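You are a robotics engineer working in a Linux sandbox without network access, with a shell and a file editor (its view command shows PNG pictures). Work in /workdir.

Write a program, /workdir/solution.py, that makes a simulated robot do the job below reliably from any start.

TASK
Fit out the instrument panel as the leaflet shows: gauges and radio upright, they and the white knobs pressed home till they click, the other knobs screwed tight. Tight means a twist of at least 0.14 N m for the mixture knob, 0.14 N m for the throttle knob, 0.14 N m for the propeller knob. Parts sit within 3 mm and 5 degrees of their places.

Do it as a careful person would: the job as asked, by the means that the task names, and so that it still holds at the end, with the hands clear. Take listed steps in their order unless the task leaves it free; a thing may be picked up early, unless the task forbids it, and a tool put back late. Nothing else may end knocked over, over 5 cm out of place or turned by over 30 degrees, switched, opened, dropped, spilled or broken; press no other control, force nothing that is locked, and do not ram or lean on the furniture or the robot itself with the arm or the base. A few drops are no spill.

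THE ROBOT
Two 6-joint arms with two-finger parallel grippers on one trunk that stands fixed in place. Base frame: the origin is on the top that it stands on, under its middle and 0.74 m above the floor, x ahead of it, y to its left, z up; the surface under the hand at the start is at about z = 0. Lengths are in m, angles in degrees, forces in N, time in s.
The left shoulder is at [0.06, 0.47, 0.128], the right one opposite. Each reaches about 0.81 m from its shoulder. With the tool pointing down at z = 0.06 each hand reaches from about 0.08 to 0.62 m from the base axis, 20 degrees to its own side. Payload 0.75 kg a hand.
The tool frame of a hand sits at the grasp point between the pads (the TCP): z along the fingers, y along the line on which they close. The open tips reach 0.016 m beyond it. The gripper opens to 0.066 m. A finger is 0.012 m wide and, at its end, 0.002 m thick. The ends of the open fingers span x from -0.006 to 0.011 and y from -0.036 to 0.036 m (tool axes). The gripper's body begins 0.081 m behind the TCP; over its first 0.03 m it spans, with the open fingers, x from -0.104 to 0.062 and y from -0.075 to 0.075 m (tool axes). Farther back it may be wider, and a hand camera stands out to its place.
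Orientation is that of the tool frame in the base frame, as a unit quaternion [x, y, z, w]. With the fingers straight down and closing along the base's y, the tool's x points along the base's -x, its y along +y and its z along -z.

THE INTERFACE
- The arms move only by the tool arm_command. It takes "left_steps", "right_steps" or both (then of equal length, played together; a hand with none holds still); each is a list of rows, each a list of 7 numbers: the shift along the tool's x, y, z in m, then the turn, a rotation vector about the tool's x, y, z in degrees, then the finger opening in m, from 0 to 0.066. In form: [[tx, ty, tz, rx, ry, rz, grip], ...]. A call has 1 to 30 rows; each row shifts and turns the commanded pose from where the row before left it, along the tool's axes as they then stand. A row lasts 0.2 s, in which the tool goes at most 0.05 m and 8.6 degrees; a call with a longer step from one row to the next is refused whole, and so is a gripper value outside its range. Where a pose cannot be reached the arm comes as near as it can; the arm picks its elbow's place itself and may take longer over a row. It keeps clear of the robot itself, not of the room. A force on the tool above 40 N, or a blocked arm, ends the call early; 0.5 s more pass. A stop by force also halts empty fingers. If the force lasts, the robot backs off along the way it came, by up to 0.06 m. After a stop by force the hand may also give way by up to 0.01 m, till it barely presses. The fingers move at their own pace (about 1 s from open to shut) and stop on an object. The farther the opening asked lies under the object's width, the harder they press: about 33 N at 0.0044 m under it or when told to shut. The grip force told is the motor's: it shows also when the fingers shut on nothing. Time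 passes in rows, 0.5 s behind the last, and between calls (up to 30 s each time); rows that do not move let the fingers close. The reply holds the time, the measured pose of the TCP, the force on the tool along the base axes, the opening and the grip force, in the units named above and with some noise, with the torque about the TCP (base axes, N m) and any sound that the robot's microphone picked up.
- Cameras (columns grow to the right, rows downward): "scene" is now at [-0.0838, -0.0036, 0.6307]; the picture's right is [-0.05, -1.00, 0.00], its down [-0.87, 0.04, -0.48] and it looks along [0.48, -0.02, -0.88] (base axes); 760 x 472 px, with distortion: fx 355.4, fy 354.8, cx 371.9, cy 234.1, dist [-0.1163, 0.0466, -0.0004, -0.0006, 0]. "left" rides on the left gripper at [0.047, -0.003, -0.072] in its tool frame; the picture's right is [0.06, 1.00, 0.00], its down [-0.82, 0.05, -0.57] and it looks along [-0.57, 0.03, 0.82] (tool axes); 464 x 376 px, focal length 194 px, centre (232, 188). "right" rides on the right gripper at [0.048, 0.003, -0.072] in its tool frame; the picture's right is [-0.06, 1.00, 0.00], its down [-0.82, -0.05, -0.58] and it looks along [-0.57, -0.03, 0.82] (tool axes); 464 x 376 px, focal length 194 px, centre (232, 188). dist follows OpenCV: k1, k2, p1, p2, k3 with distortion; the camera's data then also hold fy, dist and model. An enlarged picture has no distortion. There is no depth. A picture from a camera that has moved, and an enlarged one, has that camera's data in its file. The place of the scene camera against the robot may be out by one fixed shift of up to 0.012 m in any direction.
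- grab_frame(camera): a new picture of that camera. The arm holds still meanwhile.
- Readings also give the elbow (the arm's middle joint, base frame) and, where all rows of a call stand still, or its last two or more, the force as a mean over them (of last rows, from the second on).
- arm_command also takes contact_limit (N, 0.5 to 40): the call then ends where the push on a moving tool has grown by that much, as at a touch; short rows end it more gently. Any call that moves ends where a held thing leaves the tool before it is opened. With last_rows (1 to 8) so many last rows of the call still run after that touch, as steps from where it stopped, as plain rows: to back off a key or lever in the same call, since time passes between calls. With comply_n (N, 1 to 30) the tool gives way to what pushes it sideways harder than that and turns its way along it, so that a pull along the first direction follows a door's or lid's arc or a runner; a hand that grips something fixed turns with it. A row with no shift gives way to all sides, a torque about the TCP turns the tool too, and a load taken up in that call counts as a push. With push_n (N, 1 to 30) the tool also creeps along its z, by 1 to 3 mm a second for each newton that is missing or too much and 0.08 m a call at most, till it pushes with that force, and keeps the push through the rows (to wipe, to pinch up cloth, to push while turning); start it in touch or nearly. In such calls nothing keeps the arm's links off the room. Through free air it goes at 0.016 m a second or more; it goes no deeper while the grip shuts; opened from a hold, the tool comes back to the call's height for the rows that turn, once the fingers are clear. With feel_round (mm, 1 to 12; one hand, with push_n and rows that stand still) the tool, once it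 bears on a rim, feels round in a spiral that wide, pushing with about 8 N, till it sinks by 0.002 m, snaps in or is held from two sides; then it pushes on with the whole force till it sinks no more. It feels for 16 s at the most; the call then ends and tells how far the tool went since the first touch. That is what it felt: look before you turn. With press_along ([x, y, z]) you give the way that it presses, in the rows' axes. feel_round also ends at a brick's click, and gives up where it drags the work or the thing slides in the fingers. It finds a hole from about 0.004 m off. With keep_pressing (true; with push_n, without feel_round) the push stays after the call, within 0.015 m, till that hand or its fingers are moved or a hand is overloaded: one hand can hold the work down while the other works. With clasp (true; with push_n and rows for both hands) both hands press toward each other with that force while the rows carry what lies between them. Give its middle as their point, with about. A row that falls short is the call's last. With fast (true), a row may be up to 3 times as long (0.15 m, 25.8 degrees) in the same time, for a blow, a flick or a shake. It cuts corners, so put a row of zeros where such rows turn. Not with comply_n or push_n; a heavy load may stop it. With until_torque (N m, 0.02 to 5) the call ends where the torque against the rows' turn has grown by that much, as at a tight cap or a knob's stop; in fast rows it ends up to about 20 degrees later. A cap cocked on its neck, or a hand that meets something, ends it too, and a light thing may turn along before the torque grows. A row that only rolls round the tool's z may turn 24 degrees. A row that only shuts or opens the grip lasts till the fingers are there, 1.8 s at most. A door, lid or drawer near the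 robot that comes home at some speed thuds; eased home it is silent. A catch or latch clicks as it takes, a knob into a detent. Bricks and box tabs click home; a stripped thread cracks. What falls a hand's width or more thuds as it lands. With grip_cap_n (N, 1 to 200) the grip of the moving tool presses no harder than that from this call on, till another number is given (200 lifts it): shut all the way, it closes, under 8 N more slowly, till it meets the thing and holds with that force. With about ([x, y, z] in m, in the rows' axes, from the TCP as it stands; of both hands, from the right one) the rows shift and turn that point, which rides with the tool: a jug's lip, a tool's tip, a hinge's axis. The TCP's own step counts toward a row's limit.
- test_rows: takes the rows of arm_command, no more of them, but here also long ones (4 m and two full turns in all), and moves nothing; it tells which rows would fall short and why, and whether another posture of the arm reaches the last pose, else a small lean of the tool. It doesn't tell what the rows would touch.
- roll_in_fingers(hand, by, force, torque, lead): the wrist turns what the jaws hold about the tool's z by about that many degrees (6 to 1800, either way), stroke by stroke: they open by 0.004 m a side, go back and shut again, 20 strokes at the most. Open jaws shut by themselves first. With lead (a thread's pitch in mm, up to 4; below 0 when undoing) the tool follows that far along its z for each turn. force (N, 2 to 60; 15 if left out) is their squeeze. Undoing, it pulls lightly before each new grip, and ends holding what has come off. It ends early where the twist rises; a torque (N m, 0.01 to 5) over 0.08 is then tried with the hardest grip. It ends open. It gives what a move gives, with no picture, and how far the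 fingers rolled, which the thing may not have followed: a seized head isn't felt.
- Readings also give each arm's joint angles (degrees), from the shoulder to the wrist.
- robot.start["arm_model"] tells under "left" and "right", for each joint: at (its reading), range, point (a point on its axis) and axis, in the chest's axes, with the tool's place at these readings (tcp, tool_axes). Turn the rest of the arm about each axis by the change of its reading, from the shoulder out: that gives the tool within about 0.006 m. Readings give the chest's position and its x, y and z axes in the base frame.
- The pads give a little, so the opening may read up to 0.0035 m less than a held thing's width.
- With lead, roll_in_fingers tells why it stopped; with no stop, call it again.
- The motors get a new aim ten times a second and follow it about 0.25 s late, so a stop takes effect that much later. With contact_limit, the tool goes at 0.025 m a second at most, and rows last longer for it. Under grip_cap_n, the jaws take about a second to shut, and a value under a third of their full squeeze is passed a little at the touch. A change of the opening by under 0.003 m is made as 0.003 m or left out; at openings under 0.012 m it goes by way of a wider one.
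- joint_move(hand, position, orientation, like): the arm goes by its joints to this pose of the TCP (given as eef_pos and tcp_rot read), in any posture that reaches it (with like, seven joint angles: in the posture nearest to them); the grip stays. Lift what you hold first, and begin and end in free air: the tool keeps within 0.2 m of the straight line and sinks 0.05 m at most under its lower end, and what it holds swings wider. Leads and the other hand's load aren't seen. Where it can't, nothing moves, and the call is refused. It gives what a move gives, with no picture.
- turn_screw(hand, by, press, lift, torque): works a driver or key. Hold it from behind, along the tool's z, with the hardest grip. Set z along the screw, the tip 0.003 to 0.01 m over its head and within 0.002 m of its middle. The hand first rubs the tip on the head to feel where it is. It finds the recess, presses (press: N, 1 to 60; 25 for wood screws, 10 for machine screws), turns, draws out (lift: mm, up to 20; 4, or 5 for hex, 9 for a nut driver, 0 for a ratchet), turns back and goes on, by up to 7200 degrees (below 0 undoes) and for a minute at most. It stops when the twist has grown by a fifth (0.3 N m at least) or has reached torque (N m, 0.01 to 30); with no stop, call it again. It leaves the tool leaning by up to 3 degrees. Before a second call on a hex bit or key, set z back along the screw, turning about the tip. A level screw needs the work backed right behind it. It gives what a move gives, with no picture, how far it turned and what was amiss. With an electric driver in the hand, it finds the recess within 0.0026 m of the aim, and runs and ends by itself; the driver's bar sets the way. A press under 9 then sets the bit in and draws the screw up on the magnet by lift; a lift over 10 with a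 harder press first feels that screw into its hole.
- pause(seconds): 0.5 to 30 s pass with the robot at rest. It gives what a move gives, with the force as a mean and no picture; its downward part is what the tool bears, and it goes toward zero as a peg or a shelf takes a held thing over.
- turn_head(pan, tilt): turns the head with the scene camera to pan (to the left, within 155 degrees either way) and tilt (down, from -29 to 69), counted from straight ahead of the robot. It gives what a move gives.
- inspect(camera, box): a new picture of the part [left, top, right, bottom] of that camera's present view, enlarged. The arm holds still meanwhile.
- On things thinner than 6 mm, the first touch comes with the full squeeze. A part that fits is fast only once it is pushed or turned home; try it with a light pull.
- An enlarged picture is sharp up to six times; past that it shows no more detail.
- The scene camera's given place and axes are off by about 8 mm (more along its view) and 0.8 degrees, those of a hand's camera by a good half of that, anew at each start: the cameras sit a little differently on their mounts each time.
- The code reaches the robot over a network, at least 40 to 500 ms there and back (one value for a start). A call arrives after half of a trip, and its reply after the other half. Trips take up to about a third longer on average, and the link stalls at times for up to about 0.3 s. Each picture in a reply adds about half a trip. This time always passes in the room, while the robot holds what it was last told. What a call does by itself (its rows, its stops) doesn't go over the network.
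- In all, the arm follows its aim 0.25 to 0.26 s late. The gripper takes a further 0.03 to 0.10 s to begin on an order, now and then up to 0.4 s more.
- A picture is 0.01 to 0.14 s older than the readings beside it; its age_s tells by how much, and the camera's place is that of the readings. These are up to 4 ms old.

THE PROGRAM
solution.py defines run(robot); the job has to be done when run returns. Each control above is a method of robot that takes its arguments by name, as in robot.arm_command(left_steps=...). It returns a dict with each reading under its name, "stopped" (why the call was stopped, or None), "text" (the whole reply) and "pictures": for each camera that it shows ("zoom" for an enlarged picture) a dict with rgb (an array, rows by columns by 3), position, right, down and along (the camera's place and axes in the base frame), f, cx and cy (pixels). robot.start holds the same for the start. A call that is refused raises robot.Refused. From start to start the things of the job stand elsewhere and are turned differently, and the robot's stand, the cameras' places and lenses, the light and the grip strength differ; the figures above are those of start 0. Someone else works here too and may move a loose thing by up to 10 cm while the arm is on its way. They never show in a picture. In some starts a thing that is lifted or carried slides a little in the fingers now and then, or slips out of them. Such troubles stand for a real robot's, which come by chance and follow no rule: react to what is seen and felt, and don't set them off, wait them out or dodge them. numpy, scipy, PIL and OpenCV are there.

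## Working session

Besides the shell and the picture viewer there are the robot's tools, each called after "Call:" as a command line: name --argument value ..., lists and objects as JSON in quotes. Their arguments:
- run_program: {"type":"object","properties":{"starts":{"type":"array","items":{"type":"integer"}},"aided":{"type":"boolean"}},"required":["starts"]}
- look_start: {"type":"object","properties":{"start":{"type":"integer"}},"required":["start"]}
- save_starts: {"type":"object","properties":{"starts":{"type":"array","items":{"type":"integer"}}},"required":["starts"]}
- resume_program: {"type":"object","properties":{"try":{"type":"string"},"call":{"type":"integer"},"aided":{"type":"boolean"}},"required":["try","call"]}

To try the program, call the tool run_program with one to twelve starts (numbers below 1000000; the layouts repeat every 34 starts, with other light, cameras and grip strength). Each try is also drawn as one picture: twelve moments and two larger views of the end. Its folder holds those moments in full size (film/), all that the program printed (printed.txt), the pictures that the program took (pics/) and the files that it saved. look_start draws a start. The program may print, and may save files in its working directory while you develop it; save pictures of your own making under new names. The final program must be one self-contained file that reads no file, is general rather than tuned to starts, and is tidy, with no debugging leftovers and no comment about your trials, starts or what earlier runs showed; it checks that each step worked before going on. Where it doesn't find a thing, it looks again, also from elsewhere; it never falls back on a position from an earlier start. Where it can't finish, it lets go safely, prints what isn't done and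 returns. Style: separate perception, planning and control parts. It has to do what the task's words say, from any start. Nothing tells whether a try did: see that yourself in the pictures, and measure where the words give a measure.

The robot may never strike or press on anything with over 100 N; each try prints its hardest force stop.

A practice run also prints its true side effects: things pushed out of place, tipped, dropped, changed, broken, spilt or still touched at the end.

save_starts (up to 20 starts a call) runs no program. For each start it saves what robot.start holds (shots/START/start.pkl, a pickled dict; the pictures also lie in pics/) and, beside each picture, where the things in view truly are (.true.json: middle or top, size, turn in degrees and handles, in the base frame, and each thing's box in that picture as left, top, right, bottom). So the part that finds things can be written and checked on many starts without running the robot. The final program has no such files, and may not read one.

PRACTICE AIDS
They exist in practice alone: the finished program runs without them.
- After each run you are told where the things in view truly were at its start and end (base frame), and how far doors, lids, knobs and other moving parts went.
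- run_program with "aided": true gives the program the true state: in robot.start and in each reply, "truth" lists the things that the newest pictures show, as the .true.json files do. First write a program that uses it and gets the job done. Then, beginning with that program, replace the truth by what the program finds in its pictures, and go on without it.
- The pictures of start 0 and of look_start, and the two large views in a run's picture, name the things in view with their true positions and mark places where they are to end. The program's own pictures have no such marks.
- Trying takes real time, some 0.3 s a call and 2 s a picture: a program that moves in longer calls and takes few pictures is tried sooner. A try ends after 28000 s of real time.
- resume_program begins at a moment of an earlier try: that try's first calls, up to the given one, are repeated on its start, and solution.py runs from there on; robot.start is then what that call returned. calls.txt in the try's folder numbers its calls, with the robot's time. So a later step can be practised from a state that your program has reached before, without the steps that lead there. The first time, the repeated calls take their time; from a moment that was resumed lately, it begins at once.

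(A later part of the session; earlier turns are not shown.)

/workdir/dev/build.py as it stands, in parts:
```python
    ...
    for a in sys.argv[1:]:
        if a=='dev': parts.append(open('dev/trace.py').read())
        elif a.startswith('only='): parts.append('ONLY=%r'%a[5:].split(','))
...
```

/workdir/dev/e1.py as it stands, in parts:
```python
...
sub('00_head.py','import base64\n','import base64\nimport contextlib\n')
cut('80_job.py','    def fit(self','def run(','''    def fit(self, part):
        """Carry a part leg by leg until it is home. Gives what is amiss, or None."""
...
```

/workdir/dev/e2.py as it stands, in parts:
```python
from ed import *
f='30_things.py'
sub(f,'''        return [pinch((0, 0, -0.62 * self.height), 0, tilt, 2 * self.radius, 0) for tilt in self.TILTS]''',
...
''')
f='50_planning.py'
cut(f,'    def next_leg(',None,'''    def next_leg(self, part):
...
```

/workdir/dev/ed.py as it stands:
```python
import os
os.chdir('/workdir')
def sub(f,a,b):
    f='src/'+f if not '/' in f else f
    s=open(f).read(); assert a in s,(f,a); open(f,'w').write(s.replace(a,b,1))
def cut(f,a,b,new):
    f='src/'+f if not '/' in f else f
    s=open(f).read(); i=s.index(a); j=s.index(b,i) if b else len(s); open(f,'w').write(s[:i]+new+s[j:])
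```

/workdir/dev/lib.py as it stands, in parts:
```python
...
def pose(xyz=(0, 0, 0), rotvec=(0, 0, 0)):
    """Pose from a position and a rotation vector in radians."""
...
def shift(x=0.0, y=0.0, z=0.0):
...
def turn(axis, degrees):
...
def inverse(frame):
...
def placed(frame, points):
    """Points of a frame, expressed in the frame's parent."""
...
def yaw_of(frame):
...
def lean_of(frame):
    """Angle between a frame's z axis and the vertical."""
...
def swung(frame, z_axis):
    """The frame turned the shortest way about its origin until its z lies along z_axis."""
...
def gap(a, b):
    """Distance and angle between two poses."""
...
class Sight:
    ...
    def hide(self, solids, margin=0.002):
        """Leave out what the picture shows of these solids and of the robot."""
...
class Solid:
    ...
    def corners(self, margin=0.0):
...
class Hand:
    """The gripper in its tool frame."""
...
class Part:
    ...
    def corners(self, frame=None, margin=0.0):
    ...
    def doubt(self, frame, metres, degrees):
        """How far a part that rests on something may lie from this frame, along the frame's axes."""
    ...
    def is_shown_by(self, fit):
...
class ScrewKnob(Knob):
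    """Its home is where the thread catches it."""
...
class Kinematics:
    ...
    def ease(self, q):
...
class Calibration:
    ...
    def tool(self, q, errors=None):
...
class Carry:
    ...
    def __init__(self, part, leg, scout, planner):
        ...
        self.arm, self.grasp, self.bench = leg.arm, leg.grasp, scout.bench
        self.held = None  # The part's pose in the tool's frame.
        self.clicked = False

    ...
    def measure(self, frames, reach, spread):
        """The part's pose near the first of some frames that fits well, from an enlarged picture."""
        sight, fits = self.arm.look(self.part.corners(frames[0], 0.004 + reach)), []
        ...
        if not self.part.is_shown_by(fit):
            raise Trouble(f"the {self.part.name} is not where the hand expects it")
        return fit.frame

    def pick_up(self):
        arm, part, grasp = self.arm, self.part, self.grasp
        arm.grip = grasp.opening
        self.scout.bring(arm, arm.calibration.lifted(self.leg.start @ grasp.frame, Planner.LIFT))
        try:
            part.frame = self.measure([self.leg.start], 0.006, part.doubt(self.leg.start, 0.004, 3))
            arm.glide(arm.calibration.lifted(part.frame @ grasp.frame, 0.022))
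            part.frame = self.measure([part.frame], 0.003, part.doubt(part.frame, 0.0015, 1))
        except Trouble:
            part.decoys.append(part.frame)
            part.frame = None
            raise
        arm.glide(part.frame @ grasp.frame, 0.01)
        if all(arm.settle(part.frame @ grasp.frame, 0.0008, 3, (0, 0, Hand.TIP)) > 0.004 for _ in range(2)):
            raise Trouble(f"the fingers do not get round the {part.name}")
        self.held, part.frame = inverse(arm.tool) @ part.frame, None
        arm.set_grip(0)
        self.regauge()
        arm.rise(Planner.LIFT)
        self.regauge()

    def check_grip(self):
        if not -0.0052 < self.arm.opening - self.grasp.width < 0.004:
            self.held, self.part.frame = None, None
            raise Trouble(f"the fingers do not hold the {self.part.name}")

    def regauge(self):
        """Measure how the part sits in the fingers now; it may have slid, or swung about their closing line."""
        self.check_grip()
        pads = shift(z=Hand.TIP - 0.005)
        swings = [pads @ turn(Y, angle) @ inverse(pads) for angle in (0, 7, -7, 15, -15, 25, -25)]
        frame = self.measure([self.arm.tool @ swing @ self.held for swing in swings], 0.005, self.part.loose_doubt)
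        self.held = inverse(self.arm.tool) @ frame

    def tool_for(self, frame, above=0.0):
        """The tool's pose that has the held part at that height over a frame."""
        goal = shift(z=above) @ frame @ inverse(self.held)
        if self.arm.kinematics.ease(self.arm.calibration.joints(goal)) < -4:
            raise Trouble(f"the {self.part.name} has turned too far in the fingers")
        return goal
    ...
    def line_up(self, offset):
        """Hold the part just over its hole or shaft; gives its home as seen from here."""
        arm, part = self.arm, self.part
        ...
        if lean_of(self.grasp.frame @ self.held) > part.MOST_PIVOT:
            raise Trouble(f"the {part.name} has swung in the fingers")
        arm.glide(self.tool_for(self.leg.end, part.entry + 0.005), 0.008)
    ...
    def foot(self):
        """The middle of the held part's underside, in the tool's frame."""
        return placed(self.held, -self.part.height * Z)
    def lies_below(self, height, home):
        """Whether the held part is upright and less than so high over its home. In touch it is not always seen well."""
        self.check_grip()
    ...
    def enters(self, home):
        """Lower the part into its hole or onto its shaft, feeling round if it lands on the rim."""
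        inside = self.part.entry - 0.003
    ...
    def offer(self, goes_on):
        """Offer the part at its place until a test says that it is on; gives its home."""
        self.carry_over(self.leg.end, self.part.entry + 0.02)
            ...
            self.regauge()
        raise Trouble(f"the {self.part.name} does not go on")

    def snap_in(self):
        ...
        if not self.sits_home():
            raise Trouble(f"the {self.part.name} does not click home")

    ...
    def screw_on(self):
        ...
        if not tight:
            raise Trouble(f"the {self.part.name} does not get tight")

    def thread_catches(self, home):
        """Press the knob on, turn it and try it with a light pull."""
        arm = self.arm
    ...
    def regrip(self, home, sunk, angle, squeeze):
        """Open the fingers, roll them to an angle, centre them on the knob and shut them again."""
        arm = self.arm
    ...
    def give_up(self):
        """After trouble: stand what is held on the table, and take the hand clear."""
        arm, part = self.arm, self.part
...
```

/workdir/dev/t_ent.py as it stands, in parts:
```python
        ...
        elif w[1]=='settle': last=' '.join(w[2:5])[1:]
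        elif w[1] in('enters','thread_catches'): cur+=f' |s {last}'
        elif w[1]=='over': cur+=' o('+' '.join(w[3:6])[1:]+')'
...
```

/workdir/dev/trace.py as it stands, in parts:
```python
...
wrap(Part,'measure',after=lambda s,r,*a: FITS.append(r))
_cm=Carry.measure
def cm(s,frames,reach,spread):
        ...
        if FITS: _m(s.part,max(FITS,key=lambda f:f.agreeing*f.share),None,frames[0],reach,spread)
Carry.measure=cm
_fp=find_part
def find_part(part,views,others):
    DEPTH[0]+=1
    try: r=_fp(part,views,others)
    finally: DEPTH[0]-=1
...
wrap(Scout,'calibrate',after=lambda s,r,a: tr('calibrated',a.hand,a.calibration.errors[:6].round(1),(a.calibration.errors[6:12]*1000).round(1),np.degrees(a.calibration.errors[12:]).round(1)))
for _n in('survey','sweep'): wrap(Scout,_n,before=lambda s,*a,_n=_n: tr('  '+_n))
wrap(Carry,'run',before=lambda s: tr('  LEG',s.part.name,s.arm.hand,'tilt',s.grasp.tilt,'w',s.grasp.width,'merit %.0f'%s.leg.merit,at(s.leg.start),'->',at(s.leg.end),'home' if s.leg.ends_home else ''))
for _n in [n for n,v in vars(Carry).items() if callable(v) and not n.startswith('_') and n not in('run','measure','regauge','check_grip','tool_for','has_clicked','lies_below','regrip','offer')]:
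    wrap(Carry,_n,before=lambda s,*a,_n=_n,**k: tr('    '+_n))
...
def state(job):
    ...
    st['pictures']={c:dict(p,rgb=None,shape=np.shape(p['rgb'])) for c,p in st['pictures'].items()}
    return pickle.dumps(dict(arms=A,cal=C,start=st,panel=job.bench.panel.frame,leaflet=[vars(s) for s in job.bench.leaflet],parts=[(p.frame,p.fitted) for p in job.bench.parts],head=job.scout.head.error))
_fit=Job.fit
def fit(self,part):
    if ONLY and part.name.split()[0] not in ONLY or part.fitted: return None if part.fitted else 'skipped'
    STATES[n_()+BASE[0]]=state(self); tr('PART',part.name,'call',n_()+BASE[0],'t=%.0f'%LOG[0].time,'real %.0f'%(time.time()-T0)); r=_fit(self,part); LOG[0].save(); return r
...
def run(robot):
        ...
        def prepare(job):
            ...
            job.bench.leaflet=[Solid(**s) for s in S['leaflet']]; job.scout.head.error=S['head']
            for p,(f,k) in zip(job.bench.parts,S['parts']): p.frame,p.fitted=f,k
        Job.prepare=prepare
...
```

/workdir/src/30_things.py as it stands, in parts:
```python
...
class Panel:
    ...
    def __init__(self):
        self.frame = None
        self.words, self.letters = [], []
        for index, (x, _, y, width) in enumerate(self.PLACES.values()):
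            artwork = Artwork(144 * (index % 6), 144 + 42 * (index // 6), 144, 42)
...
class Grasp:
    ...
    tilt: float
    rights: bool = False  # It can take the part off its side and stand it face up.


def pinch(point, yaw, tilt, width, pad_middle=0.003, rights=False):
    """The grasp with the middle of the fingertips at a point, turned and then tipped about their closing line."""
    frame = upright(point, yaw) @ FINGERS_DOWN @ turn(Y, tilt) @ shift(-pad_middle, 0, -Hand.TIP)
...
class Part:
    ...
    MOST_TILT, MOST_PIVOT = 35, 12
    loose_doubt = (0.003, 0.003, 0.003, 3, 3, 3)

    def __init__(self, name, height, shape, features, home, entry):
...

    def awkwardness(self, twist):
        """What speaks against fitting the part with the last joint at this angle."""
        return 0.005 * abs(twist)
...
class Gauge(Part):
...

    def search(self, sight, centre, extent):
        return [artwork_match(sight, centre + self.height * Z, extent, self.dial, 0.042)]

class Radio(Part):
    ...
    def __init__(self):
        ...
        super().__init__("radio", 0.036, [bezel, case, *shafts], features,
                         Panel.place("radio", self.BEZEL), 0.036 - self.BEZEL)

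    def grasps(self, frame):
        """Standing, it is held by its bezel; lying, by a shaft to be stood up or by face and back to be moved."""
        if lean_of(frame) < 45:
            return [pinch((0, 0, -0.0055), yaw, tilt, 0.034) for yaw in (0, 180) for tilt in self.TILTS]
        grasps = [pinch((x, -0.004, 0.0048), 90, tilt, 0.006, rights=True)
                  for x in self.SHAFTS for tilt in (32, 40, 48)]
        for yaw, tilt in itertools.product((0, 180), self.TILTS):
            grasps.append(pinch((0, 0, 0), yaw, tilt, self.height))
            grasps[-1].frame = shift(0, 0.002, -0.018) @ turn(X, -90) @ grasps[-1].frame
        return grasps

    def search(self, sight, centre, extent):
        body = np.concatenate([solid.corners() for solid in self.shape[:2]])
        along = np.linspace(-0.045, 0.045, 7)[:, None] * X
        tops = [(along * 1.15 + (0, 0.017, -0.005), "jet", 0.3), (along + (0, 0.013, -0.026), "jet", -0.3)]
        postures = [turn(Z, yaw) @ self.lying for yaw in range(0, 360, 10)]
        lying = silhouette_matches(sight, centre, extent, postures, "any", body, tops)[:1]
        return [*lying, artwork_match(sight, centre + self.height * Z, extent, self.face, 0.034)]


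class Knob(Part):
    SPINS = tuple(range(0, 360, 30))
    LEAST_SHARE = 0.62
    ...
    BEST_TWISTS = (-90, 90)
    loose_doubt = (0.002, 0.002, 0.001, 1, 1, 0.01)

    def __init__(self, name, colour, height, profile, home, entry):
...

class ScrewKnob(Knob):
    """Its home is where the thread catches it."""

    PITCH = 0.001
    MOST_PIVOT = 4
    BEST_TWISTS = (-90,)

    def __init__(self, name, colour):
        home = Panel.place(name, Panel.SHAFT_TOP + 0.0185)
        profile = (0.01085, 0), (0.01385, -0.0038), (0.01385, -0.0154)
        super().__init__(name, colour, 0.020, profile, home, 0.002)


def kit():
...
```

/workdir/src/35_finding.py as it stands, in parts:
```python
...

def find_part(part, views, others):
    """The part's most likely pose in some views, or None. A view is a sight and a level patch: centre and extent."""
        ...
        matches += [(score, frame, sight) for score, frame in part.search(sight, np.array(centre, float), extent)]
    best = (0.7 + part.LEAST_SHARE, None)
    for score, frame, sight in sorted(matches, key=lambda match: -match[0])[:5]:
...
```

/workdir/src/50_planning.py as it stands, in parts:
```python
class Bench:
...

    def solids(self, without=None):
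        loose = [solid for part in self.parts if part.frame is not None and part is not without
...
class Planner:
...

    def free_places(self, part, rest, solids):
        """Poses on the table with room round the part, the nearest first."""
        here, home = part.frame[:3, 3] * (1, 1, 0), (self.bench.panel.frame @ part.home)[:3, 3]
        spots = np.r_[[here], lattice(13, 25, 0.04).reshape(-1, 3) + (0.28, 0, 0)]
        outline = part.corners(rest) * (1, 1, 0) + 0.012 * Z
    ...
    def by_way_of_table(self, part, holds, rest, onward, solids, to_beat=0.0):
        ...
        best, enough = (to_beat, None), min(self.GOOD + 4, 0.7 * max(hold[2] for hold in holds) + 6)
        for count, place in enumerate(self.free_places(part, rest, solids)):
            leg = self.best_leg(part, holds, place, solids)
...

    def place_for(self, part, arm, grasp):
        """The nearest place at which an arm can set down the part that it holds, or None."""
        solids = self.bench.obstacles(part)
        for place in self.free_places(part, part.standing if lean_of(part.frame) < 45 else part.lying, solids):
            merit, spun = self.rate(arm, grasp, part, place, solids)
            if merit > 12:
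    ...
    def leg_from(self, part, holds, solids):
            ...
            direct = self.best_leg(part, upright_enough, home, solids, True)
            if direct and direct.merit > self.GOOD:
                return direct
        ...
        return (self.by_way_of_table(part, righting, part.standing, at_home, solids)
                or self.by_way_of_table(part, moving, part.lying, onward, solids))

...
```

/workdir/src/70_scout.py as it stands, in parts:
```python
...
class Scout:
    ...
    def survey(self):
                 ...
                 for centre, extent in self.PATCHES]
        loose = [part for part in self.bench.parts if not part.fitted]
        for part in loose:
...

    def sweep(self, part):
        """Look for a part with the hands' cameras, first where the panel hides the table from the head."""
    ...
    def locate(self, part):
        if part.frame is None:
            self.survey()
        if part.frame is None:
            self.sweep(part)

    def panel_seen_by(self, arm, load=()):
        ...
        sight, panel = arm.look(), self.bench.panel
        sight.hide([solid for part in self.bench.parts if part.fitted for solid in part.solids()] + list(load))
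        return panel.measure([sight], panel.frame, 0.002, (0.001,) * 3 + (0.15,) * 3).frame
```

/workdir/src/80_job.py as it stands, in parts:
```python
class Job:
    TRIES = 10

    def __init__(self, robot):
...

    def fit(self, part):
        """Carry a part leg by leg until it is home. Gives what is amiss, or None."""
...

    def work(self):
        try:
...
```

View /workdir/tmp/m.png

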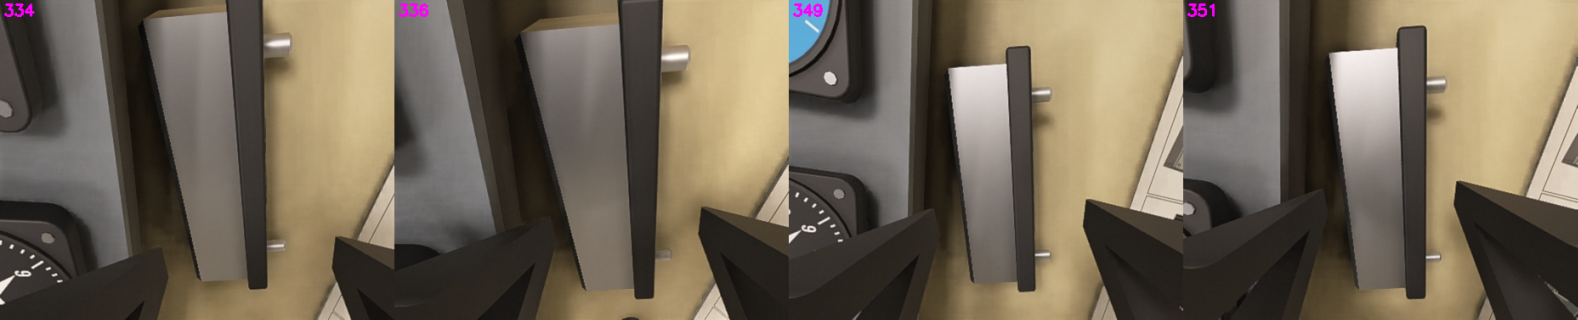

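```bash
cd /workdir; cp -r src dev/src_023; cat > src/75_carry.py <<'E'
class Handling:
    """What one hand does with one part."""

    def __init__(self, part, arm, scout, planner):
        self.part, self.arm, self.scout, self.planner, self.bench = part, arm, scout, planner, scout.bench

    def measure(self, frames, reach, spread):
        """The part's pose near the first of some frames that fits well, from an enlarged picture."""
        sight, fits = self.arm.look(self.part.corners(frames[0], 0.004 + reach)), []
        for frame in frames:
            fits.append(self.part.measure([sight], frame, reach, spread))
            if fits[-1].share > 0.85:
                break
        fit = max(fits, key=lambda fit: fit.agreeing * fit.share)
        if not self.part.is_shown_by(fit):
            raise Trouble(f"the {self.part.name} is not where the hand expects it")
        return fit.frame

    def check_seat(self):
        """See that the part sits in its place."""
        part, panel = self.part, self.scout.panel_seen_by(self.arm)
        part.frame = None
        part.frame = self.bench.panel.frame @ inverse(panel) @ self.measure([panel @ part.home], 0.005, part.loose_doubt)
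        if not self.bench.seats(part):
            raise Trouble(f"the {part.name} does not sit in its place")

    def has_clicked(self):
        self.part.fast |= any("snap" in sound or "click" in sound for sound in self.arm.heard)
        return self.part.fast

    def press_till_click(self, forces):
        here = self.arm.q.copy()
        for force in forces:
            if not self.has_clicked():
                self.arm.press(here, force)
        self.arm.relax()
        return self.has_clicked()


class Pressing(Handling):
    """Pressing a seated part home with the shut fingertips of the hand that stands best for it."""

    def __init__(self, part, scout, planner):
        arm, self.touch = planner.presser(part)
        super().__init__(part, arm, scout, planner)

    def run(self):
        arm, panel = self.arm, self.bench.panel.frame
        self.planner.avoid(arm, self.touch)
        arm.grip = 0.0
        self.scout.bring(arm, arm.calibration.lifted(self.touch, 0.03))
        touch = self.scout.panel_seen_by(arm) @ inverse(panel) @ self.touch
        proud = max(0.0, (self.part.frame - panel @ self.part.home)[2, 3])
        arm.heard.clear()
        arm.glide(shift(z=proud + 0.008) @ touch)
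        arm.settle(shift(z=proud + 0.007) @ touch, point=(0, 0, Hand.TIP))
        arm.glide(shift(z=-0.003) @ touch, 0.004)
        clicked = self.press_till_click((17, 25, 33, 41, 48))
        arm.rise(0.05)
        arm.set_grip(0.04)
        arm.reset_aim()
        self.check_seat()
        if not clicked:
            raise Trouble(f"the {self.part.name} does not click home")


class Carry(Handling):
    """One leg with one part, from taking hold of it to letting go."""

    # Sideways offsets at which a part is offered again when it does not go in.
    OFFSETS = [(0, 0), (0, 0), (0.001, 0), (-0.001, 0), (0, 0.001), (0, -0.001)]

    def __init__(self, part, leg, scout, planner):
        super().__init__(part, leg.arm, scout, planner)
        self.leg, self.grasp = leg, leg.grasp
        self.held = None  # The part's pose in the tool's frame.
        self.on_panel = self.bench.seats(part)

    def run(self):
        where = self.leg.start
        try:
            self.take_hold()
            if self.on_panel:
                return self.tighten(self.part.tight_under(self.arm.tool @ self.held, self.leg.end))
            self.lift()
            where = self.leg.end
            if not self.leg.ends_home:
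                self.put_down(self.leg.end)
            elif isinstance(self.part, ScrewKnob):
                self.tighten(self.offer(self.thread_catches))
            else:
                self.snap_in(self.offer(self.enters))
        except Trouble:
            self.planner.avoid(self.arm, where @ self.grasp.frame)
            with contextlib.suppress(Trouble):
                self.give_up()
            raise

    def take_hold(self):
        arm, part, grasp = self.arm, self.part, self.grasp
        arm.grip = grasp.opening
        self.scout.bring(arm, arm.calibration.lifted(self.leg.start @ grasp.frame, Planner.LIFT))
        try:
            part.frame = self.measure([self.leg.start], 0.006, part.doubt(self.leg.start, 0.004, 3))
            if gap(part.frame, self.leg.start)[1] < 45:
                arm.glide(arm.calibration.lifted(part.frame @ grasp.frame, 0.022))
                part.frame = self.measure([part.frame], 0.003, part.doubt(part.frame, 0.0015, 1))
        except Trouble:
            part.decoys.append(part.frame)
            part.frame = None
            raise
        if gap(part.frame, self.leg.start)[1] >= 45:
            raise Trouble(f"the {part.name} lies the other way round")
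        goal = part.frame @ grasp.frame
        if not arm.glide(goal, 0.01) or all(arm.settle(goal, 0.0008, 3, (0, 0, Hand.TIP)) > 0.004 for _ in range(2)):
            raise Trouble(f"the fingers do not get round the {part.name}")
        self.held, part.frame, part.fast = inverse(arm.tool) @ part.frame, None, False
        arm.set_grip(0)
        self.regauge()

    def lift(self):
        self.arm.rise(Planner.LIFT)
        self.regauge()

    def check_grip(self):
        if not -0.0052 < self.arm.opening - self.grasp.width < 0.004:
            self.held = None
            raise Trouble(f"the fingers do not hold the {self.part.name}")

    def regauge(self):
        """Measure how the part sits in the fingers now; it may have slid, or swung about their closing line."""
        self.check_grip()
        pads = shift(z=Hand.TIP - 0.005)
        swings = [pads @ turn(Y, angle) @ inverse(pads) for angle in (0, 7, -7, 15, -15, 25, -25)]
        frame = self.measure([self.arm.tool @ swing @ self.held for swing in swings], 0.005, self.part.loose_doubt)
        self.held = inverse(self.arm.tool) @ frame

    def tool_for(self, frame, above=0.0):
        """The tool's pose that has the held part at that height over a frame."""
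        goal = shift(z=above) @ frame @ inverse(self.held)
        if self.arm.kinematics.ease(self.arm.calibration.joints(goal)) < -4:
            raise Trouble(f"the {self.part.name} has turned too far in the fingers")
        return goal

    def carry_over(self, frame, above):
        solids = self.bench.obstacles(self.part) + [Bench.CLUTTER]
        self.arm.travel(self.arm.calibration.lifted(self.tool_for(frame), above), solids, self.part.corners(self.held))
        self.regauge()

    def let_go(self):
        arm = self.arm
        self.part.frame, self.held = arm.tool @ self.held, None
        arm.set_grip(self.grasp.opening, grip_cap_n=200)
        arm.rise(Planner.LIFT)
        arm.reset_aim()

    def put_down(self, place):
        self.carry_over(place, 0.05)
        self.arm.glide(self.tool_for(place, 0.008))
        self.regauge()
        self.arm.glide(self.tool_for(place, -0.002), 0.004)
        self.arm.relax()
        self.let_go()
        self.part.frame = place

    def offer(self, goes_on):
        """Offer the part at its place until a test says that it is on; gives its home."""
        self.carry_over(self.leg.end, self.part.entry + 0.02)
        self.arm.heard.clear()
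        for offset in self.OFFSETS:
            home = self.line_up(offset)
            if goes_on(home):
                self.on_panel = True
                return home
            self.arm.relax()
            self.arm.rise(max(0.0, (home - self.arm.tool @ self.held)[2, 3] + self.part.entry + 0.012))
            self.regauge()
        raise Trouble(f"the {self.part.name} does not go on")

    def line_up(self, offset):
        """Hold the part just over its hole or shaft; gives its home as seen from here."""
        arm, part = self.arm, self.part
        on_panel = inverse(self.bench.panel.frame) @ self.leg.end
        if lean_of(self.grasp.frame @ self.held) > part.MOST_PIVOT:
            raise Trouble(f"the {part.name} has swung in the fingers")
        arm.glide(self.tool_for(self.leg.end, part.entry + 0.005), 0.008)
        for _ in range(2):
            home = self.scout.panel_seen_by(arm, part.solids(arm.tool @ self.held)) @ shift(*offset) @ on_panel
            arm.settle(self.tool_for(home, part.entry + 0.004), 0.0005, point=self.foot)
            self.regauge()
            if np.linalg.norm((placed(arm.tool, self.foot) - home[:3, 3])[:2]) < 0.0007:
                break
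        return home

    @property
    def foot(self):
        """The middle of the held part's underside, in the tool's frame."""
        return placed(self.held, -self.part.height * Z)

    def lies_below(self, height, home):
        """Whether the held part is upright and less than so high over its home. In touch it is not always seen well."""
        self.check_grip()
        with contextlib.suppress(Trouble):
            self.regauge()
        frame = self.arm.tool @ self.held
        return (frame - home)[2, 3] < height and lean_of(frame) < 6

    def enters(self, home):
        """Lower the part into its hole or onto its shaft, feeling round if it lands on the rim."""
        if self.sinks(home):
            return True
        if lean_of(self.arm.tool @ self.held) > 6:
            return False
        self.arm.feel_round()
        return self.sinks(home)

    def sinks(self, home):
        """Whether the part follows the hand down past the rim, stage by stage."""
        for aim, least in self.part.ENTRY_STAGES:
            if (self.arm.tool @ self.held - home)[2, 3] > self.part.entry - least - 0.002:
                self.arm.nudge(self.tool_for(home, self.part.entry - aim), self.foot)
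            if not self.lies_below(self.part.entry - least, home):
                return False
        return True

    def snap_in(self, home):
        if not self.has_clicked():
            self.arm.glide(self.tool_for(home, -0.001), 0.006)
        self.press_till_click((10, 17, 24))
        self.let_go()
        self.check_seat()

    def thread_catches(self, home):
        """Press the knob on, turn it and try it with a light pull."""
        arm = self.arm
        arm.nudge(self.tool_for(home, ScrewKnob.THREAD - 0.005), self.foot)
        arm.twist(160, until_torque=0.15)
        arm.glide(shift(z=0.009) @ arm.tool, 0.003)
        return self.lies_below(ScrewKnob.THREAD + 0.004, home)

    def tighten(self, home):
        """Run the knob down stroke by stroke with a light grip, and end with a slow, firm twist against its stop."""
        arm = self.arm
        arm.relax()
        for _ in range(14):
            self.regrip(home, -160, 15)
            if not self.stroke(160, until_torque=0.12):
                self.regrip(home, min(arm.twist_angle, 120), 200)
                if not self.stroke(arm.twist_angle + 28, 1.0, until_torque=ScrewKnob.TORQUE):
                    self.part.fast = True
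                    self.let_go()
                    return self.check_seat()
        raise Trouble(f"the {self.part.name} does not get tight")

    def stroke(self, *twist, **limit):
        """Twist the held knob. False where its stop ends the twist."""
        finished = self.arm.twist(*twist, **limit)
        self.check_grip()
        if not finished and "torque" not in self.arm.stopped:
            raise Trouble(f"turning the {self.part.name} was stopped: {self.arm.stopped}")
        return finished

    def regrip(self, home, angle, squeeze):
        """Open the fingers, roll them to an angle, centre them on the knob and shut them again."""
        arm = self.arm
        arm.set_grip(self.grasp.width + 0.011)
        arm.twist(angle)
        goal = swung(arm.tool, -Z)
        goal[:3, 3] = placed(home, self.grasp.frame[:3, 3])
        arm.settle(goal, 0.0012, 3)
        arm.set_grip(0, grip_cap_n=squeeze)
        self.held = inverse(arm.tool) @ home
        self.check_grip()

    def give_up(self):
        """After trouble: stand what is held on the table, and take the hand clear."""
        arm, part = self.arm, self.part
        arm.relax()
        if self.held is not None and self.on_panel:
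            self.let_go()
        elif self.held is not None and arm.opening > self.grasp.width - 0.0052:
            arm.rise(max(0.0, 0.1 - part.corners(arm.tool @ self.held)[:, 2].min()))
            arm.reset_aim()
            part.frame = arm.tool @ self.held
            place = self.planner.place_for(part, arm, replace(self.grasp, frame=inverse(self.held)))
            if place is not None:
                arm.travel(self.tool_for(place, 0.05), self.bench.obstacles(part), part.corners(self.held))
                arm.glide(self.tool_for(place, -0.002), 0.008)
                arm.relax()
            self.let_go()
            part.frame = place
        else:
            arm.rise(max(0.0, 0.13 - arm.tool[2, 3]))
            arm.set_grip(self.grasp.opening, grip_cap_n=200)
            arm.reset_aim()
E
cat dev/t_plan.py; cat dev/mkworld.py | head -40
```

```text
from rl import *
import time,json
WORLDS=pickle.load(open('worlds.pkl','rb'))
class Rb: pass
def world(s):
    st=pickle.load(open(f'/workdir/shots/{s}/start.pkl','rb')); r=Rb(); r.start=st
    arms=[Arm(r,h) for h in('left','right')]; B=Bench([a.kinematics.shoulder for a in arms]); T={}
    B.panel.frame,T=WORLDS[s]; h=Head(None); h.whole=h.sight(st['pictures']['scene'])
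    lf=[t for t in T if t['name']=='leaflet']
    B.set_leaflet(upright((*lf[0]['centre'][:2],0),lf[0]['yaw']+90)@shift(-0.095) if lf else find_leaflet(h.whole)[1])
    W=[t for t in T if t['name']=='radio knob']
    for p in B.parts:
        t=W.pop() if isinstance(p,PushKnob) and W else ([t for t in T if t['name'].startswith(p.name) and 'radio knob'!=t['name']]+[None])[0]
        if t: p.frame=upright((*t['centre'][:2],0),t['yaw'] if len(p.SPINS)==1 else 0)@(shift(0,-0.012)@p.lying if p.name=='radio' else p.standing)
    return arms,B
if __name__=='__main__':
  for s in map(int,sys.argv[1:]):
    arms,B=world(s); pl=Planner(B,arms); out=[]; t0=time.time()
    for p in B.parts:
        o=p.name[:4]+':'
        for k in range(4):
            if p.frame is None: o+='?'; break
            leg=pl.next_leg(p)
            if leg is None: o+='NONE'; break
            o+='%s%d(%d)'%(leg.arm.hand[0],leg.grasp.tilt,leg.merit); p.frame=leg.end
            if leg.ends_home: break
        p.frame=B.panel.frame@p.home; p.fitted=True; out.append(o)
    print(s,' '.join(out),round(time.time()-t0),flush=True)
# true-ish panel pose per start: scene picture, corrected by the gauges' truth
from rl import *
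import json
PAN=pickle.load(open('panels.pkl','rb')); out={}
for s in range(34):
    st=pickle.load(open(f'/workdir/shots/{s}/start.pkl','rb')); T={}
    for f in glob.glob(f'/workdir/shots/{s}/pics/*.true.json'):
        j=json.load(open(f)); j=j if isinstance(j,list) else j['things']
        for t in j: T[(t['name'],tuple(t['centre']))]=t
    T=list(T.values()); pic=st['pictures']['scene']; S=Sight(pic,camera_pose(pic)); P3=[];PX=[]
    for t in T:
        if 'gauge' in t['name']:
            g=Gauge(t['name'].split()[0]); c=np.r_[t['centre'][:2],0.]
            sc,f=g.search(S,c,(0.06,0.06))[0]
            if sc>0.6: P3.append(np.r_[c[:2],g.height]); PX.append(S.project(f[:3,3]))
        elif t['name'].split()[0] in('mixture','propeller','throttle'):
            g=[k for k in kit() if k.name==t['name']][0]; c=np.r_[t['centre'][:2],0.]
            m=g.search(S,c,(0.06,0.06))
            if m and m[0][0]>0.5: P3.append(np.r_[c[:2],g.height]); PX.append(S.project(m[0][1][:3,3]))
    P3=np.array(P3);PX=np.array(PX); F0=S.frame.copy(); pan=PAN[s]; pp=lattice(3,3,0.1).reshape(-1,3); ppx=S.project(placed(pan,pp))
    def res(v):
        S.frame=F0@pose(v[:3],v[3:6]); P=upright((v[6],v[7],Panel.HEIGHT),v[8])
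        return np.r_[(S.project(P3)-PX).ravel(),(S.project(placed(P,pp))-ppx).ravel(),v[:3]/0.012,v[3:6]/0.014]
    r=least_squares(res,np.r_[np.zeros(6),pan[:2,3],yaw_of(pan)],loss='soft_l1'); v=r.x
    P=upright((v[6],v[7],Panel.HEIGHT),v[8]); out[s]=(P,T)
    print(s,len(P3),v[6:].round(4),(P[:2,3]-pan[:2,3]).round(4),np.abs(r.fun).max().round(1))
pickle.dump(out,open('worlds.pkl','wb'))
```

```bash
cd /workdir/dev; cat > e3.py <<'E'
from ed import *
f='75_carry.py'
cut(f,'    def check_seat(self):','    def has_clicked','''    def check_seat(self):
        """See that the part sits in its place; gives the panel's pose as this hand has it."""
        part, panel = self.part, self.scout.panel_seen_by(self.arm)
        part.frame = None
        seen = self.measure([panel @ part.home], 0.005, part.seat_doubt)
        part.frame = self.bench.panel.frame @ inverse(panel) @ seen
        if not self.bench.seats(part):
            raise Trouble(f"the {part.name} does not sit in its place")
        return panel

''')
cut(f,'    def run(self):\n        where','        except Trouble:\n            self.planner.avoid','''    def run(self):
        where = self.leg.start
        try:
            if self.on_panel:
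                return self.tighten(self.return_to_knob())
            self.pick_up()
            where = self.leg.end
            if not self.leg.ends_home:
                self.put_down(self.leg.end)
            elif isinstance(self.part, ScrewKnob):
                self.tighten(self.offer(self.thread_catches))
            else:
                self.offer(self.snaps_in)
                self.let_go()
                self.check_seat()
''')
cut(f,'    def take_hold(self):','    def check_grip','''    def pick_up(self):
        arm, part, grasp = self.arm, self.part, self.grasp
        self.hover(self.leg.start)
        self.spot(self.leg.start, 0.006, 0.004, 3)
        arm.glide(arm.calibration.lifted(part.frame @ grasp.frame, 0.022))
        self.spot(part.frame, 0.003, 0.0015, 1)
        goal = part.frame @ grasp.frame
        if not arm.glide(goal, 0.01) or all(arm.settle(goal, 0.0008, 3, (0, 0, Hand.TIP)) > 0.004 for _ in range(2)):
            raise Trouble(f"the fingers do not get round the {part.name}")
        self.held, part.frame, part.fast = inverse(arm.tool) @ part.frame, None, False
        arm.set_grip(0)
        self.regauge()
        arm.rise(Planner.LIFT)
        self.regauge()

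    def hover(self, frame):
        self.arm.grip = self.grasp.opening
        self.scout.bring(self.arm, self.arm.calibration.lifted(frame @ self.grasp.frame, Planner.LIFT))

    def spot(self, frame, reach, metres, degrees):
        """Measure the part where it lies, and see that the leg still suits it."""
        part = self.part
        try:
            part.frame = self.measure([frame], reach, part.doubt(frame, metres, degrees))
        except Trouble:
            part.decoys.append(frame)
            part.frame = None
            raise
        if gap(part.frame, frame)[1] > 45 or self.bench.seats(part):
            raise Trouble(f"the {part.name} lies otherwise than it seemed")

''')
cut(f,'    def enters(self, home):','    def sinks','''    def snaps_in(self, home):
        """Lower the part into its hole or onto its shaft, feeling round if it lands on the rim, and press it."""
        if not self.sinks(home):
            if lean_of(self.arm.tool @ self.held) > 6:
                return False
            self.arm.feel_round()
            if not self.sinks(home):
                return False
        if not self.has_clicked():
            self.arm.glide(self.tool_for(home, -0.001), 0.006)
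        return self.press_till_click((10, 17, 24)) or self.lies_below(0.004, home)

''')
cut(f,'    def snap_in(self, home):','    def thread_catches','')
sub(f,'    def tighten(self, home):','''    def return_to_knob(self):
        """Put the open fingers round a knob that sits on its thread; gives its home."""
        self.hover(self.leg.end)
        home = self.check_seat() @ inverse(self.bench.panel.frame) @ self.leg.end
        if not self.arm.glide(home @ self.grasp.frame, 0.01):
            raise Trouble(f"the fingers do not get round the {self.part.name}")
        return home

    def tighten(self, home):''')
sub(f,'''                    self.let_go()
                    return self.check_seat()
''','''                    self.let_go()
                    self.check_seat()
                    return
''')
sub(f,'''        arm.set_grip(self.grasp.opening, grip_cap_n=200)
        arm.rise(Planner.LIFT)''','''        arm.set_grip(self.grasp.opening, grip_cap_n=200)
        arm.rise(Planner.LIFT)''')
cut(f,'    def give_up(self):',None,'''    def give_up(self):
        """After trouble: stand what is carried on the table, and take the hand clear."""
        arm = self.arm
        arm.relax()
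        if self.held is not None and not self.on_panel:
            return self.put_aside()
        if arm.opening > 0.003:
            arm.set_grip(max(arm.opening, self.grasp.opening), grip_cap_n=200)
        arm.rise(max(0.0, (0.16 if self.on_panel else 0.12) - arm.tool[2, 3]))
        arm.set_grip(self.grasp.opening, grip_cap_n=200)
        arm.reset_aim()
        if self.on_panel:
            self.check_seat()

    def put_aside(self):
        arm, part = self.arm, self.part
        arm.rise(max(0.0, 0.1 - part.corners(arm.tool @ self.held)[:, 2].min()))
        arm.reset_aim()
        part.frame = arm.tool @ self.held
        place = self.planner.place_for(part, arm, replace(self.grasp, frame=inverse(self.held)))
        part.frame = None
        if place is not None:
            arm.travel(self.tool_for(place, 0.05), self.bench.obstacles(part), part.corners(self.held))
            arm.glide(self.tool_for(place, -0.002), 0.008)
            arm.relax()
        still_held = arm.opening > 0.003
        self.let_go()
        part.frame = place if still_held else None
''')
f='30_things.py'
sub(f,'''    loose_doubt = (0.003, 0.003, 0.003, 3, 3, 3)
''','''    # On its way in: how deep it is lowered, and how deep it must then be seen. Seated, it stands this proud at most.
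    ENTRY_STAGES = ((0.007, 0.003), (0.012, 0.007))
    MOST_PROUD = 0.005
    loose_doubt = seat_doubt = (0.003, 0.003, 0.003, 3, 3, 3)
''')
sub(f,'''        self.frame = None
        self.fitted = False
''','''        self.rests = [self.standing]
        self.frame = None
        self.fast = False  # It has clicked, or is tight.
''')
sub(f,'''    def awkwardness(self, twist):
        """What''','''    def rest(self, frame):
        """The posture on the table that is nearest to a pose."""
        return max(self.rests, key=lambda rest: rest[2, :3] @ frame[2, :3])

    def awkwardness(self, twist):
        """What''')
cut(f,'''                         Panel.place("radio", self.BEZEL), 0.036 - self.BEZEL)''','    def search(self, sight, centre, extent):\n        body','''                         Panel.place("radio", self.BEZEL), 0.036 - self.BEZEL)
        self.rests += [self.lying, self.lying @ turn(Z, 180)]

    def grasps(self, frame):
        """Standing, it is held by its bezel; lying, by a shaft or by face and back."""
        if lean_of(frame) < 45:
            return [pinch((0, 0, -0.0055), yaw, tilt, 0.034) for yaw in (0, 180) for tilt in self.TILTS]
        grasps = [pinch((x, -0.004, 0.0048), 90, tilt, 0.006, rights=True)
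                  for x in self.SHAFTS for tilt in (32, 40, 48)]
        grasps += [pinch((x, -0.004, 0.0058), yaw, tilt, 0.006)
                   for x in self.SHAFTS for yaw, tilt in ((90, 62), (270, -50), (270, -62))]
        for yaw, tilt in itertools.product((0, 180), self.TILTS):
            grasps.append(pinch((0, 0, 0), yaw, tilt, self.height).moved(shift(0, 0.002, -0.018) @ turn(X, -90)))
        return [grasp.moved(turn(Z, 0 if frame[2, 1] > 0 else 180)) for grasp in grasps]

    def measure(self, sights, frame, reach, spread):
        """Lying, it may rest on either long side; only its face tells which."""
        fit = super().measure(sights, frame, reach, spread)
        if lean_of(frame) > 45 and fit.share < 0.8:
            other = super().measure(sights, frame @ turn(Z, 180), reach, spread)
            return other if other.agreeing > fit.agreeing + 2 else fit
        return fit

''')
sub(f,'''    rights: bool = False  # It can take the part off its side and stand it face up.
''','''    rights: bool = False  # It can take the part off its side and stand it face up.

    def moved(self, by):
        return replace(self, frame=by @ self.frame)
''')
sub(f,'''    loose_doubt = (0.002, 0.002, 0.001, 1, 1, 0.01)
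''','''    ENTRY_STAGES = Part.ENTRY_STAGES[:1]
    loose_doubt, seat_doubt = (0.002, 0.002, 0.001, 1, 1, 0.01), (0.001, 0.001, 0.003, 1, 1, 0.01)
''')
cut(f,'class ScrewKnob(Knob):','def kit','''class ScrewKnob(Knob):
    THREAD = 0.006  # How far over its home the thread catches it.
    TORQUE = 0.26
    MOST_PIVOT, MOST_PROUD = 4, THREAD + 0.003
    BEST_TWISTS = (-90,)

    def __init__(self, name, colour):
        home = Panel.place(name, Panel.SHAFT_TOP + 0.0125)
        profile = (0.01085, 0), (0.01385, -0.0038), (0.01385, -0.0154)
        super().__init__(name, colour, 0.020, profile, home, self.THREAD + 0.002)


''')
f='50_planning.py'
sub(f,'''    def solids(self, without=None):''','''    def seats(self, part):
        """Whether the part is known to sit in its place, fast or not."""
        if part.frame is None:
            return False
        off = inverse(self.panel.frame @ part.home) @ part.frame
        return (np.linalg.norm(off[:2, 3]) < 0.0035 and -0.005 < off[2, 3] < part.MOST_PROUD and lean_of(off) < 5
                and (len(part.SPINS) > 1 or abs(yaw_of(off)) < 5))

    def solids(self, without=None):''')
sub(f,"self.free_places(part, part.standing if lean_of(part.frame) < 45 else part.lying, solids)","self.free_places(part, part.rest(part.frame), solids)")
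sub(f,"if direct and direct.merit > self.GOOD:","if self.bench.seats(part) or direct and direct.merit > self.GOOD:")
sub(f,"moving, part.lying, onward","moving, part.rest(part.frame), onward")
f='70_scout.py'
sub(f,"loose = [part for part in self.bench.parts if not part.fitted]","loose = [part for part in self.bench.parts if not self.bench.seats(part)]")
sub(f,"for part in self.bench.parts if part.fitted for solid in part.solids()] + list(load))","for part in self.bench.parts if part.frame is not None for solid in part.solids()]\n                   + list(load))")
sub(f,'''        if part.frame is None:
            self.sweep(part)
''','''        if part.frame is None:
            self.search_panel(part)
        if part.frame is None:
            self.sweep(part)
''')
sub(f,'''    def sweep(self, part):''','''    def search_panel(self, part):
        """Look for a part on the panel, in its place or beside it."""
        panel = self.bench.panel
        sight = self.head.look(panel.solids()[0].corners(0.04))
        others = [solid for solid in self.bench.solids() if solid.corners()[:, 2].max() > Panel.SHAFT_TOP + 0.06]
        others += [solid for other in self.bench.parts if self.bench.seats(other) for solid in other.solids()]
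        part.frame = find_part(part, [(sight, panel.frame[:3, 3], (0.3, 0.38))], others, [panel.frame @ part.home])

    def sweep(self, part):''')
f='35_finding.py'
cut(f,'def find_part(','    best = (0.7','''def find_part(part, views, others, guesses=()):
    """The part's most likely pose in some views, or None. A view is a sight and a level patch: centre and extent."""
    matches = []
    for sight, centre, extent in views:
        sight.hide(others)
        matches += [(score, frame, sight) for score, frame in part.search(sight, np.array(centre, float), extent)]
        matches += [(0.6, frame, sight) for frame in guesses]
''')
f='80_job.py'
sub(f,"    TRIES = 10\n","    STEPS, REPEATS = 16, 4  # The most steps spent on a part, and the most that may end in the same trouble.\n")
cut(f,'    def fit(self, part):','    def work','''    def is_done(self, part):
        return part.fast and self.bench.seats(part)

    def step(self, part):
        """Do the next thing that the part needs."""
        self.scout.locate(part)
        if self.is_done(part):
            return
        if self.bench.seats(part) and not isinstance(part, ScrewKnob):
            return Pressing(part, self.scout, self.planner).run()
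        leg = self.planner.next_leg(part)
        if leg is None:
            part.frame = None
            raise Trouble(f"no hand can take the {part.name}")
        Carry(part, leg, self.scout, self.planner).run()

    def fit(self, part):
        """Work on a part until it is fast in its place. Gives what is amiss, or None."""
        radio = next(other for other in self.bench.parts if isinstance(other, Radio))
        if isinstance(part, PushKnob) and not self.bench.seats(radio):
            return "the radio is not in"
        troubles = ["it does not stay where it is put"]
        for _ in range(self.STEPS):
            try:
                self.step(part)
            except Trouble as trouble:
                troubles.append(str(trouble))
                print("Trouble:", trouble)
            if self.is_done(part):
                return None
            if troubles.count(troubles[-1]) == self.REPEATS:
                break
        return troubles[-1]

''')
f='dev/trace.py'
sub(f,"def find_part(part,views,others):\n    DEPTH[0]+=1\n    try: r=_fp(part,views,others)","def find_part(part,*a):\n    DEPTH[0]+=1\n    try: r=_fp(part,*a)")
sub(f,"_cm=Carry.measure","_cm=Handling.measure"); sub(f,"Carry.measure=cm","Handling.measure=cm")
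sub(f,"for _n in('survey','sweep')","wrap(Pressing,'run',before=lambda s: tr('    press_on_face'))\nwrap(Handling,'check_seat',before=lambda s: tr('    check_seat'),after=lambda s,r: tr('      seat',dw(s.part.frame,s.bench.panel.frame@s.part.home)))\nfor _n in('survey','sweep','search_panel')")
sub(f,"'regrip','offer')","'regrip','offer','stroke','spot','hover','sinks')")
sub(f,"parts=[(p.frame,p.fitted) for p in job.bench.parts]","parts=[(p.frame,p.fast) for p in job.bench.parts]")
sub(f,"p.frame,p.fitted=f,k","p.frame,p.fast=f,k")
sub(f,"or part.fitted: return None if part.fitted else 'skipped'","or self.is_done(part): return None if self.is_done(part) else 'skipped'")
sub('dev/t_ent.py',"('enters','thread_catches')","('snaps_in','thread_catches')")
sub('dev/t_plan.py',"p.fitted=True","p.fast=True")
E
python3 e3.py && python3 build.py && python3 t_plan.py 19 12 26 5
```

```text
19 airs:l-24(23) hori:l-12(25)l35(21) alti:r-12(24) turn:l-12(25) head:l24(23) clim:l0(30)r-24(21) radi:r62(16)r40(21)r0(27) volu:r0(27) tuni:r0(27) mixt:r0(30) prop:r24(28)r0(30) thro:r0(30) 12
12 airs:l0(27) hori:l0(27) alti:l-12(25) turn:l0(27) head:l-12(25) clim:l0(27) radi:r48(24)r-12(24) volu:r0(30)l0(27) tuni:l0(11) mixt:r0(30) prop:r0(30) thro:r0(30) 6
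26 airs:l0(27) hori:l-12(25) alti:l24(19) turn:l0(27) head:l0(27) clim:l-24(22) radi:r32(25)r12(24) volu:r-24(20)r0(23) tuni:r0(27) mixt:r0(30) prop:r0(30) thro:r-24(27)r0(29) 16
5 airs:l-24(20) hori:l0(27) alti:l-12(25) turn:l0(27) head:l0(26) clim:l-12(13) radi:r32(26)r-12(24) volu:r0(30)l0(27) tuni:r24(28)r0(24) mixt:r0(30) prop:r0(30) thro:r0(30) 7
```

```bash
cd /workdir/dev; cat > e4.py <<'E'
from ed import *
f='75_carry.py'
cut(f,'    def put_aside(self):',None,'''    def put_aside(self):
        """Set the part down at the nearest free place, or else where it came from."""
        arm, part = self.arm, self.part
        arm.rise(max(0.0, 0.1 - part.corners(arm.tool @ self.held)[:, 2].min()))
        arm.reset_aim()
        place = self.planner.place_for(part, arm, replace(self.grasp, frame=inverse(self.held)), arm.tool @ self.held)
        goal = self.leg.start @ self.grasp.frame if place is None else place @ inverse(self.held)
        with contextlib.suppress(Trouble):
            arm.travel(arm.calibration.lifted(goal, 0.05), self.bench.obstacles(part), part.corners(self.held))
            arm.glide(shift(z=-0.002) @ goal, 0.008)
            arm.relax()
        self.let_go()
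        part.frame = None
''')
f='50_planning.py'
cut(f,'    def free_places(','        spots = np.r_','''    def free_places(self, part, frame, rest, solids):
        """Poses on the table with room round the part, those on its way from a pose to its home first."""
        here, home = frame[:3, 3] * (1, 1, 0), (self.bench.panel.frame @ part.home)[:3, 3]
''')
sub(f,"enumerate(self.free_places(part, rest, solids))","enumerate(self.free_places(part, part.frame, rest, solids))")
cut(f,'    def place_for(','            merit, spun = self.rate(arm, grasp, part, place','''    def place_for(self, part, arm, grasp, frame):
        """The nearest place at which an arm can set down the part that it holds at a pose, or None."""
        solids = self.bench.obstacles(part)
        for place in self.free_places(part, frame, part.rest(frame), solids):
''')
f='70_scout.py'
cut(f,"        others = [solid for solid in self.bench.solids() if","        part.frame = find_part(part, [(sight, panel","""        others = self.bench.robot + self.bench.leaflet + [solid for arm in self.arms for solid in arm.solids()]
        others += [solid for like in self.bench.parts if isinstance(like, type(part)) and self.bench.seats(like)
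                   for solid in like.solids()]
""")
E
python3 e4.py && python3 build.py dev only=climb,radio,volume,throttle
```

```text
(no output)
```

Call:
run_program --starts '[26,19]' --aided true

```text
start 26: the program ran to its end; ended at 908 s after 463 calls; force stops 2, the hardest at 40 N; side effects: none; picture: runs/024_start26/film.png
truly, at the start (base frame, m): airspeed gauge middle [0.148, 0.195, 0.017], turned -28.0 degrees; horizon gauge middle [0.57, 0.268, 0.023], turned -22.0 degrees; altitude gauge middle [0.422, 0.175, 0.02], turned -178.0 degrees; turn gauge middle [0.266, 0.214, 0.018], turned 143.0 degrees; heading gauge middle [0.111, 0.295, 0.021], turned -36.0 degrees; climb gauge middle [0.262, 0.329, 0.015], turned -55.0 degrees; radio module middle [0.33, -0.49, 0.016], turned 50.0 degrees; radio knob middle [0.341, -0.277, 0.007], turned 27.0 degrees; radio knob middle [0.462, -0.028, 0.007], turned 28.0 degrees; mixture knob middle [0.48, -0.293, 0.01], turned 120.0 degrees; throttle knob middle [0.553, -0.313, 0.01], turned -105.0 degrees; propeller knob middle [0.126, -0.276, 0.01], turned -28.0 degrees; leaflet middle [0.641, -0.052, 0.133], turned -93.0 degrees
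truly, at the end (base frame, m): airspeed gauge middle [0.148, 0.195, 0.017], turned -28.0 degrees; horizon gauge middle [0.57, 0.268, 0.023], turned -22.0 degrees; altitude gauge middle [0.422, 0.175, 0.02], turned -178.0 degrees; turn gauge middle [0.266, 0.214, 0.018], turned 143.0 degrees; heading gauge middle [0.111, 0.295, 0.021], turned -36.0 degrees; climb gauge middle [0.288, -0.084, 0.048], turned -90.0 degrees; radio module middle [0.196, -0.007, 0.069], turned -95.0 degrees; radio knob middle [0.341, -0.277, 0.007], turned 27.0 degrees; radio knob middle [0.462, -0.028, 0.007], turned 28.0 degrees; mixture knob middle [0.48, -0.293, 0.01], turned 120.0 degrees; throttle knob middle [0.364, -0.172, 0.084], turned 110.0 degrees; propeller knob middle [0.126, -0.276, 0.01], turned -28.0 degrees
120 Trouble: the climb gauge has swung in the fingers
180 Trouble: the radio is not where the hand expects it
211 Trouble: the right arm was stopped: stopped in row 9 (right hand): the held thing left the tool; the commanded pose is now the measured one
272 Trouble: the radio has swung in the fingers
315 Trouble: the radio has swung in the fingers
342 Trouble: the fingers do not hold the radio
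358 Trouble: the radio is not where the hand expects it
375 Trouble: the radio is not where the hand expects it
401 Trouble: the radio is not where the hand expects it
401 Not done: the radio: the radio is not where the hand expects it
401 Not done: the volume knob: the radio is not in

start 19: the program ran to its end; ended at 584 s after 330 calls; force stops 0; side effects: none; picture: runs/024_start19/film.png
truly, at the start (base frame, m): airspeed gauge middle [0.24, 0.333, 0.017], turned -9.0 degrees; horizon gauge middle [0.531, 0.132, 0.023], turned 109.0 degrees; altitude gauge middle [0.467, -0.054, 0.02], turned -12.0 degrees; turn gauge middle [0.491, 0.291, 0.018], turned 66.0 degrees; heading gauge middle [0.115, 0.209, 0.021], turned -3.0 degrees; climb gauge middle [0.373, 0.169, 0.015], turned -74.0 degrees; radio module middle [0.449, -0.158, 0.016], turned 102.0 degrees; radio knob middle [0.487, -0.346, 0.007], turned 116.0 degrees; radio knob middle [0.477, -0.285, 0.007], turned -100.0 degrees; mixture knob middle [0.351, -0.386, 0.01], turned 18.0 degrees; throttle knob middle [0.121, -0.229, 0.01], turned 0.0 degrees; propeller knob middle [0.198, -0.445, 0.01], turned 108.0 degrees; leaflet middle [0.628, -0.154, 0.133], turned -91.0 degrees
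truly, at the end (base frame, m): airspeed gauge middle [0.24, 0.333, 0.017], turned -9.0 degrees; horizon gauge middle [0.531, 0.132, 0.023], turned 109.0 degrees; altitude gauge middle [0.48, -0.084, 0.02], turned 4.0 degrees; turn gauge middle [0.491, 0.291, 0.018], turned 66.0 degrees; heading gauge middle [0.115, 0.209, 0.021], turned -3.0 degrees; climb gauge middle [0.431, 0.149, 0.015], turned 3.0 degrees; radio module middle [0.212, -0.108, 0.049], turned -90.0 degrees; radio knob middle [0.212, -0.068, 0.07], turned -64.0 degrees; radio knob middle [0.477, -0.285, 0.007], turned -100.0 degrees; mixture knob middle [0.351, -0.386, 0.01], turned 18.0 degrees; throttle knob middle [0.364, -0.272, 0.084], turned 116.0 degrees; propeller knob middle [0.198, -0.445, 0.01], turned 108.0 degrees
63 Trouble: the climb gauge is not where the hand expects it
63 Trouble: a move of the right arm was refused: 0.0661 is not a number from 0 to 0.066
63 Trouble: a move of the right arm was refused: 0.0661 is not a number from 0 to 0.066
63 Trouble: a move of the right arm was refused: 0.0661 is not a number from 0 to 0.066
63 Trouble: a move of the right arm was refused: 0.0661 is not a number from 0 to 0.066
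63 Not done: the climb gauge: a move of the right arm was refused: 0.0661 is not a number from 0 to 0.066
68 Trouble: a move of the right arm was refused: row 7 steps farther than a row can; nothing moved
89 Trouble: the radio has turned too far in the fingers
119 Trouble: the radio has turned too far in the fingers
```

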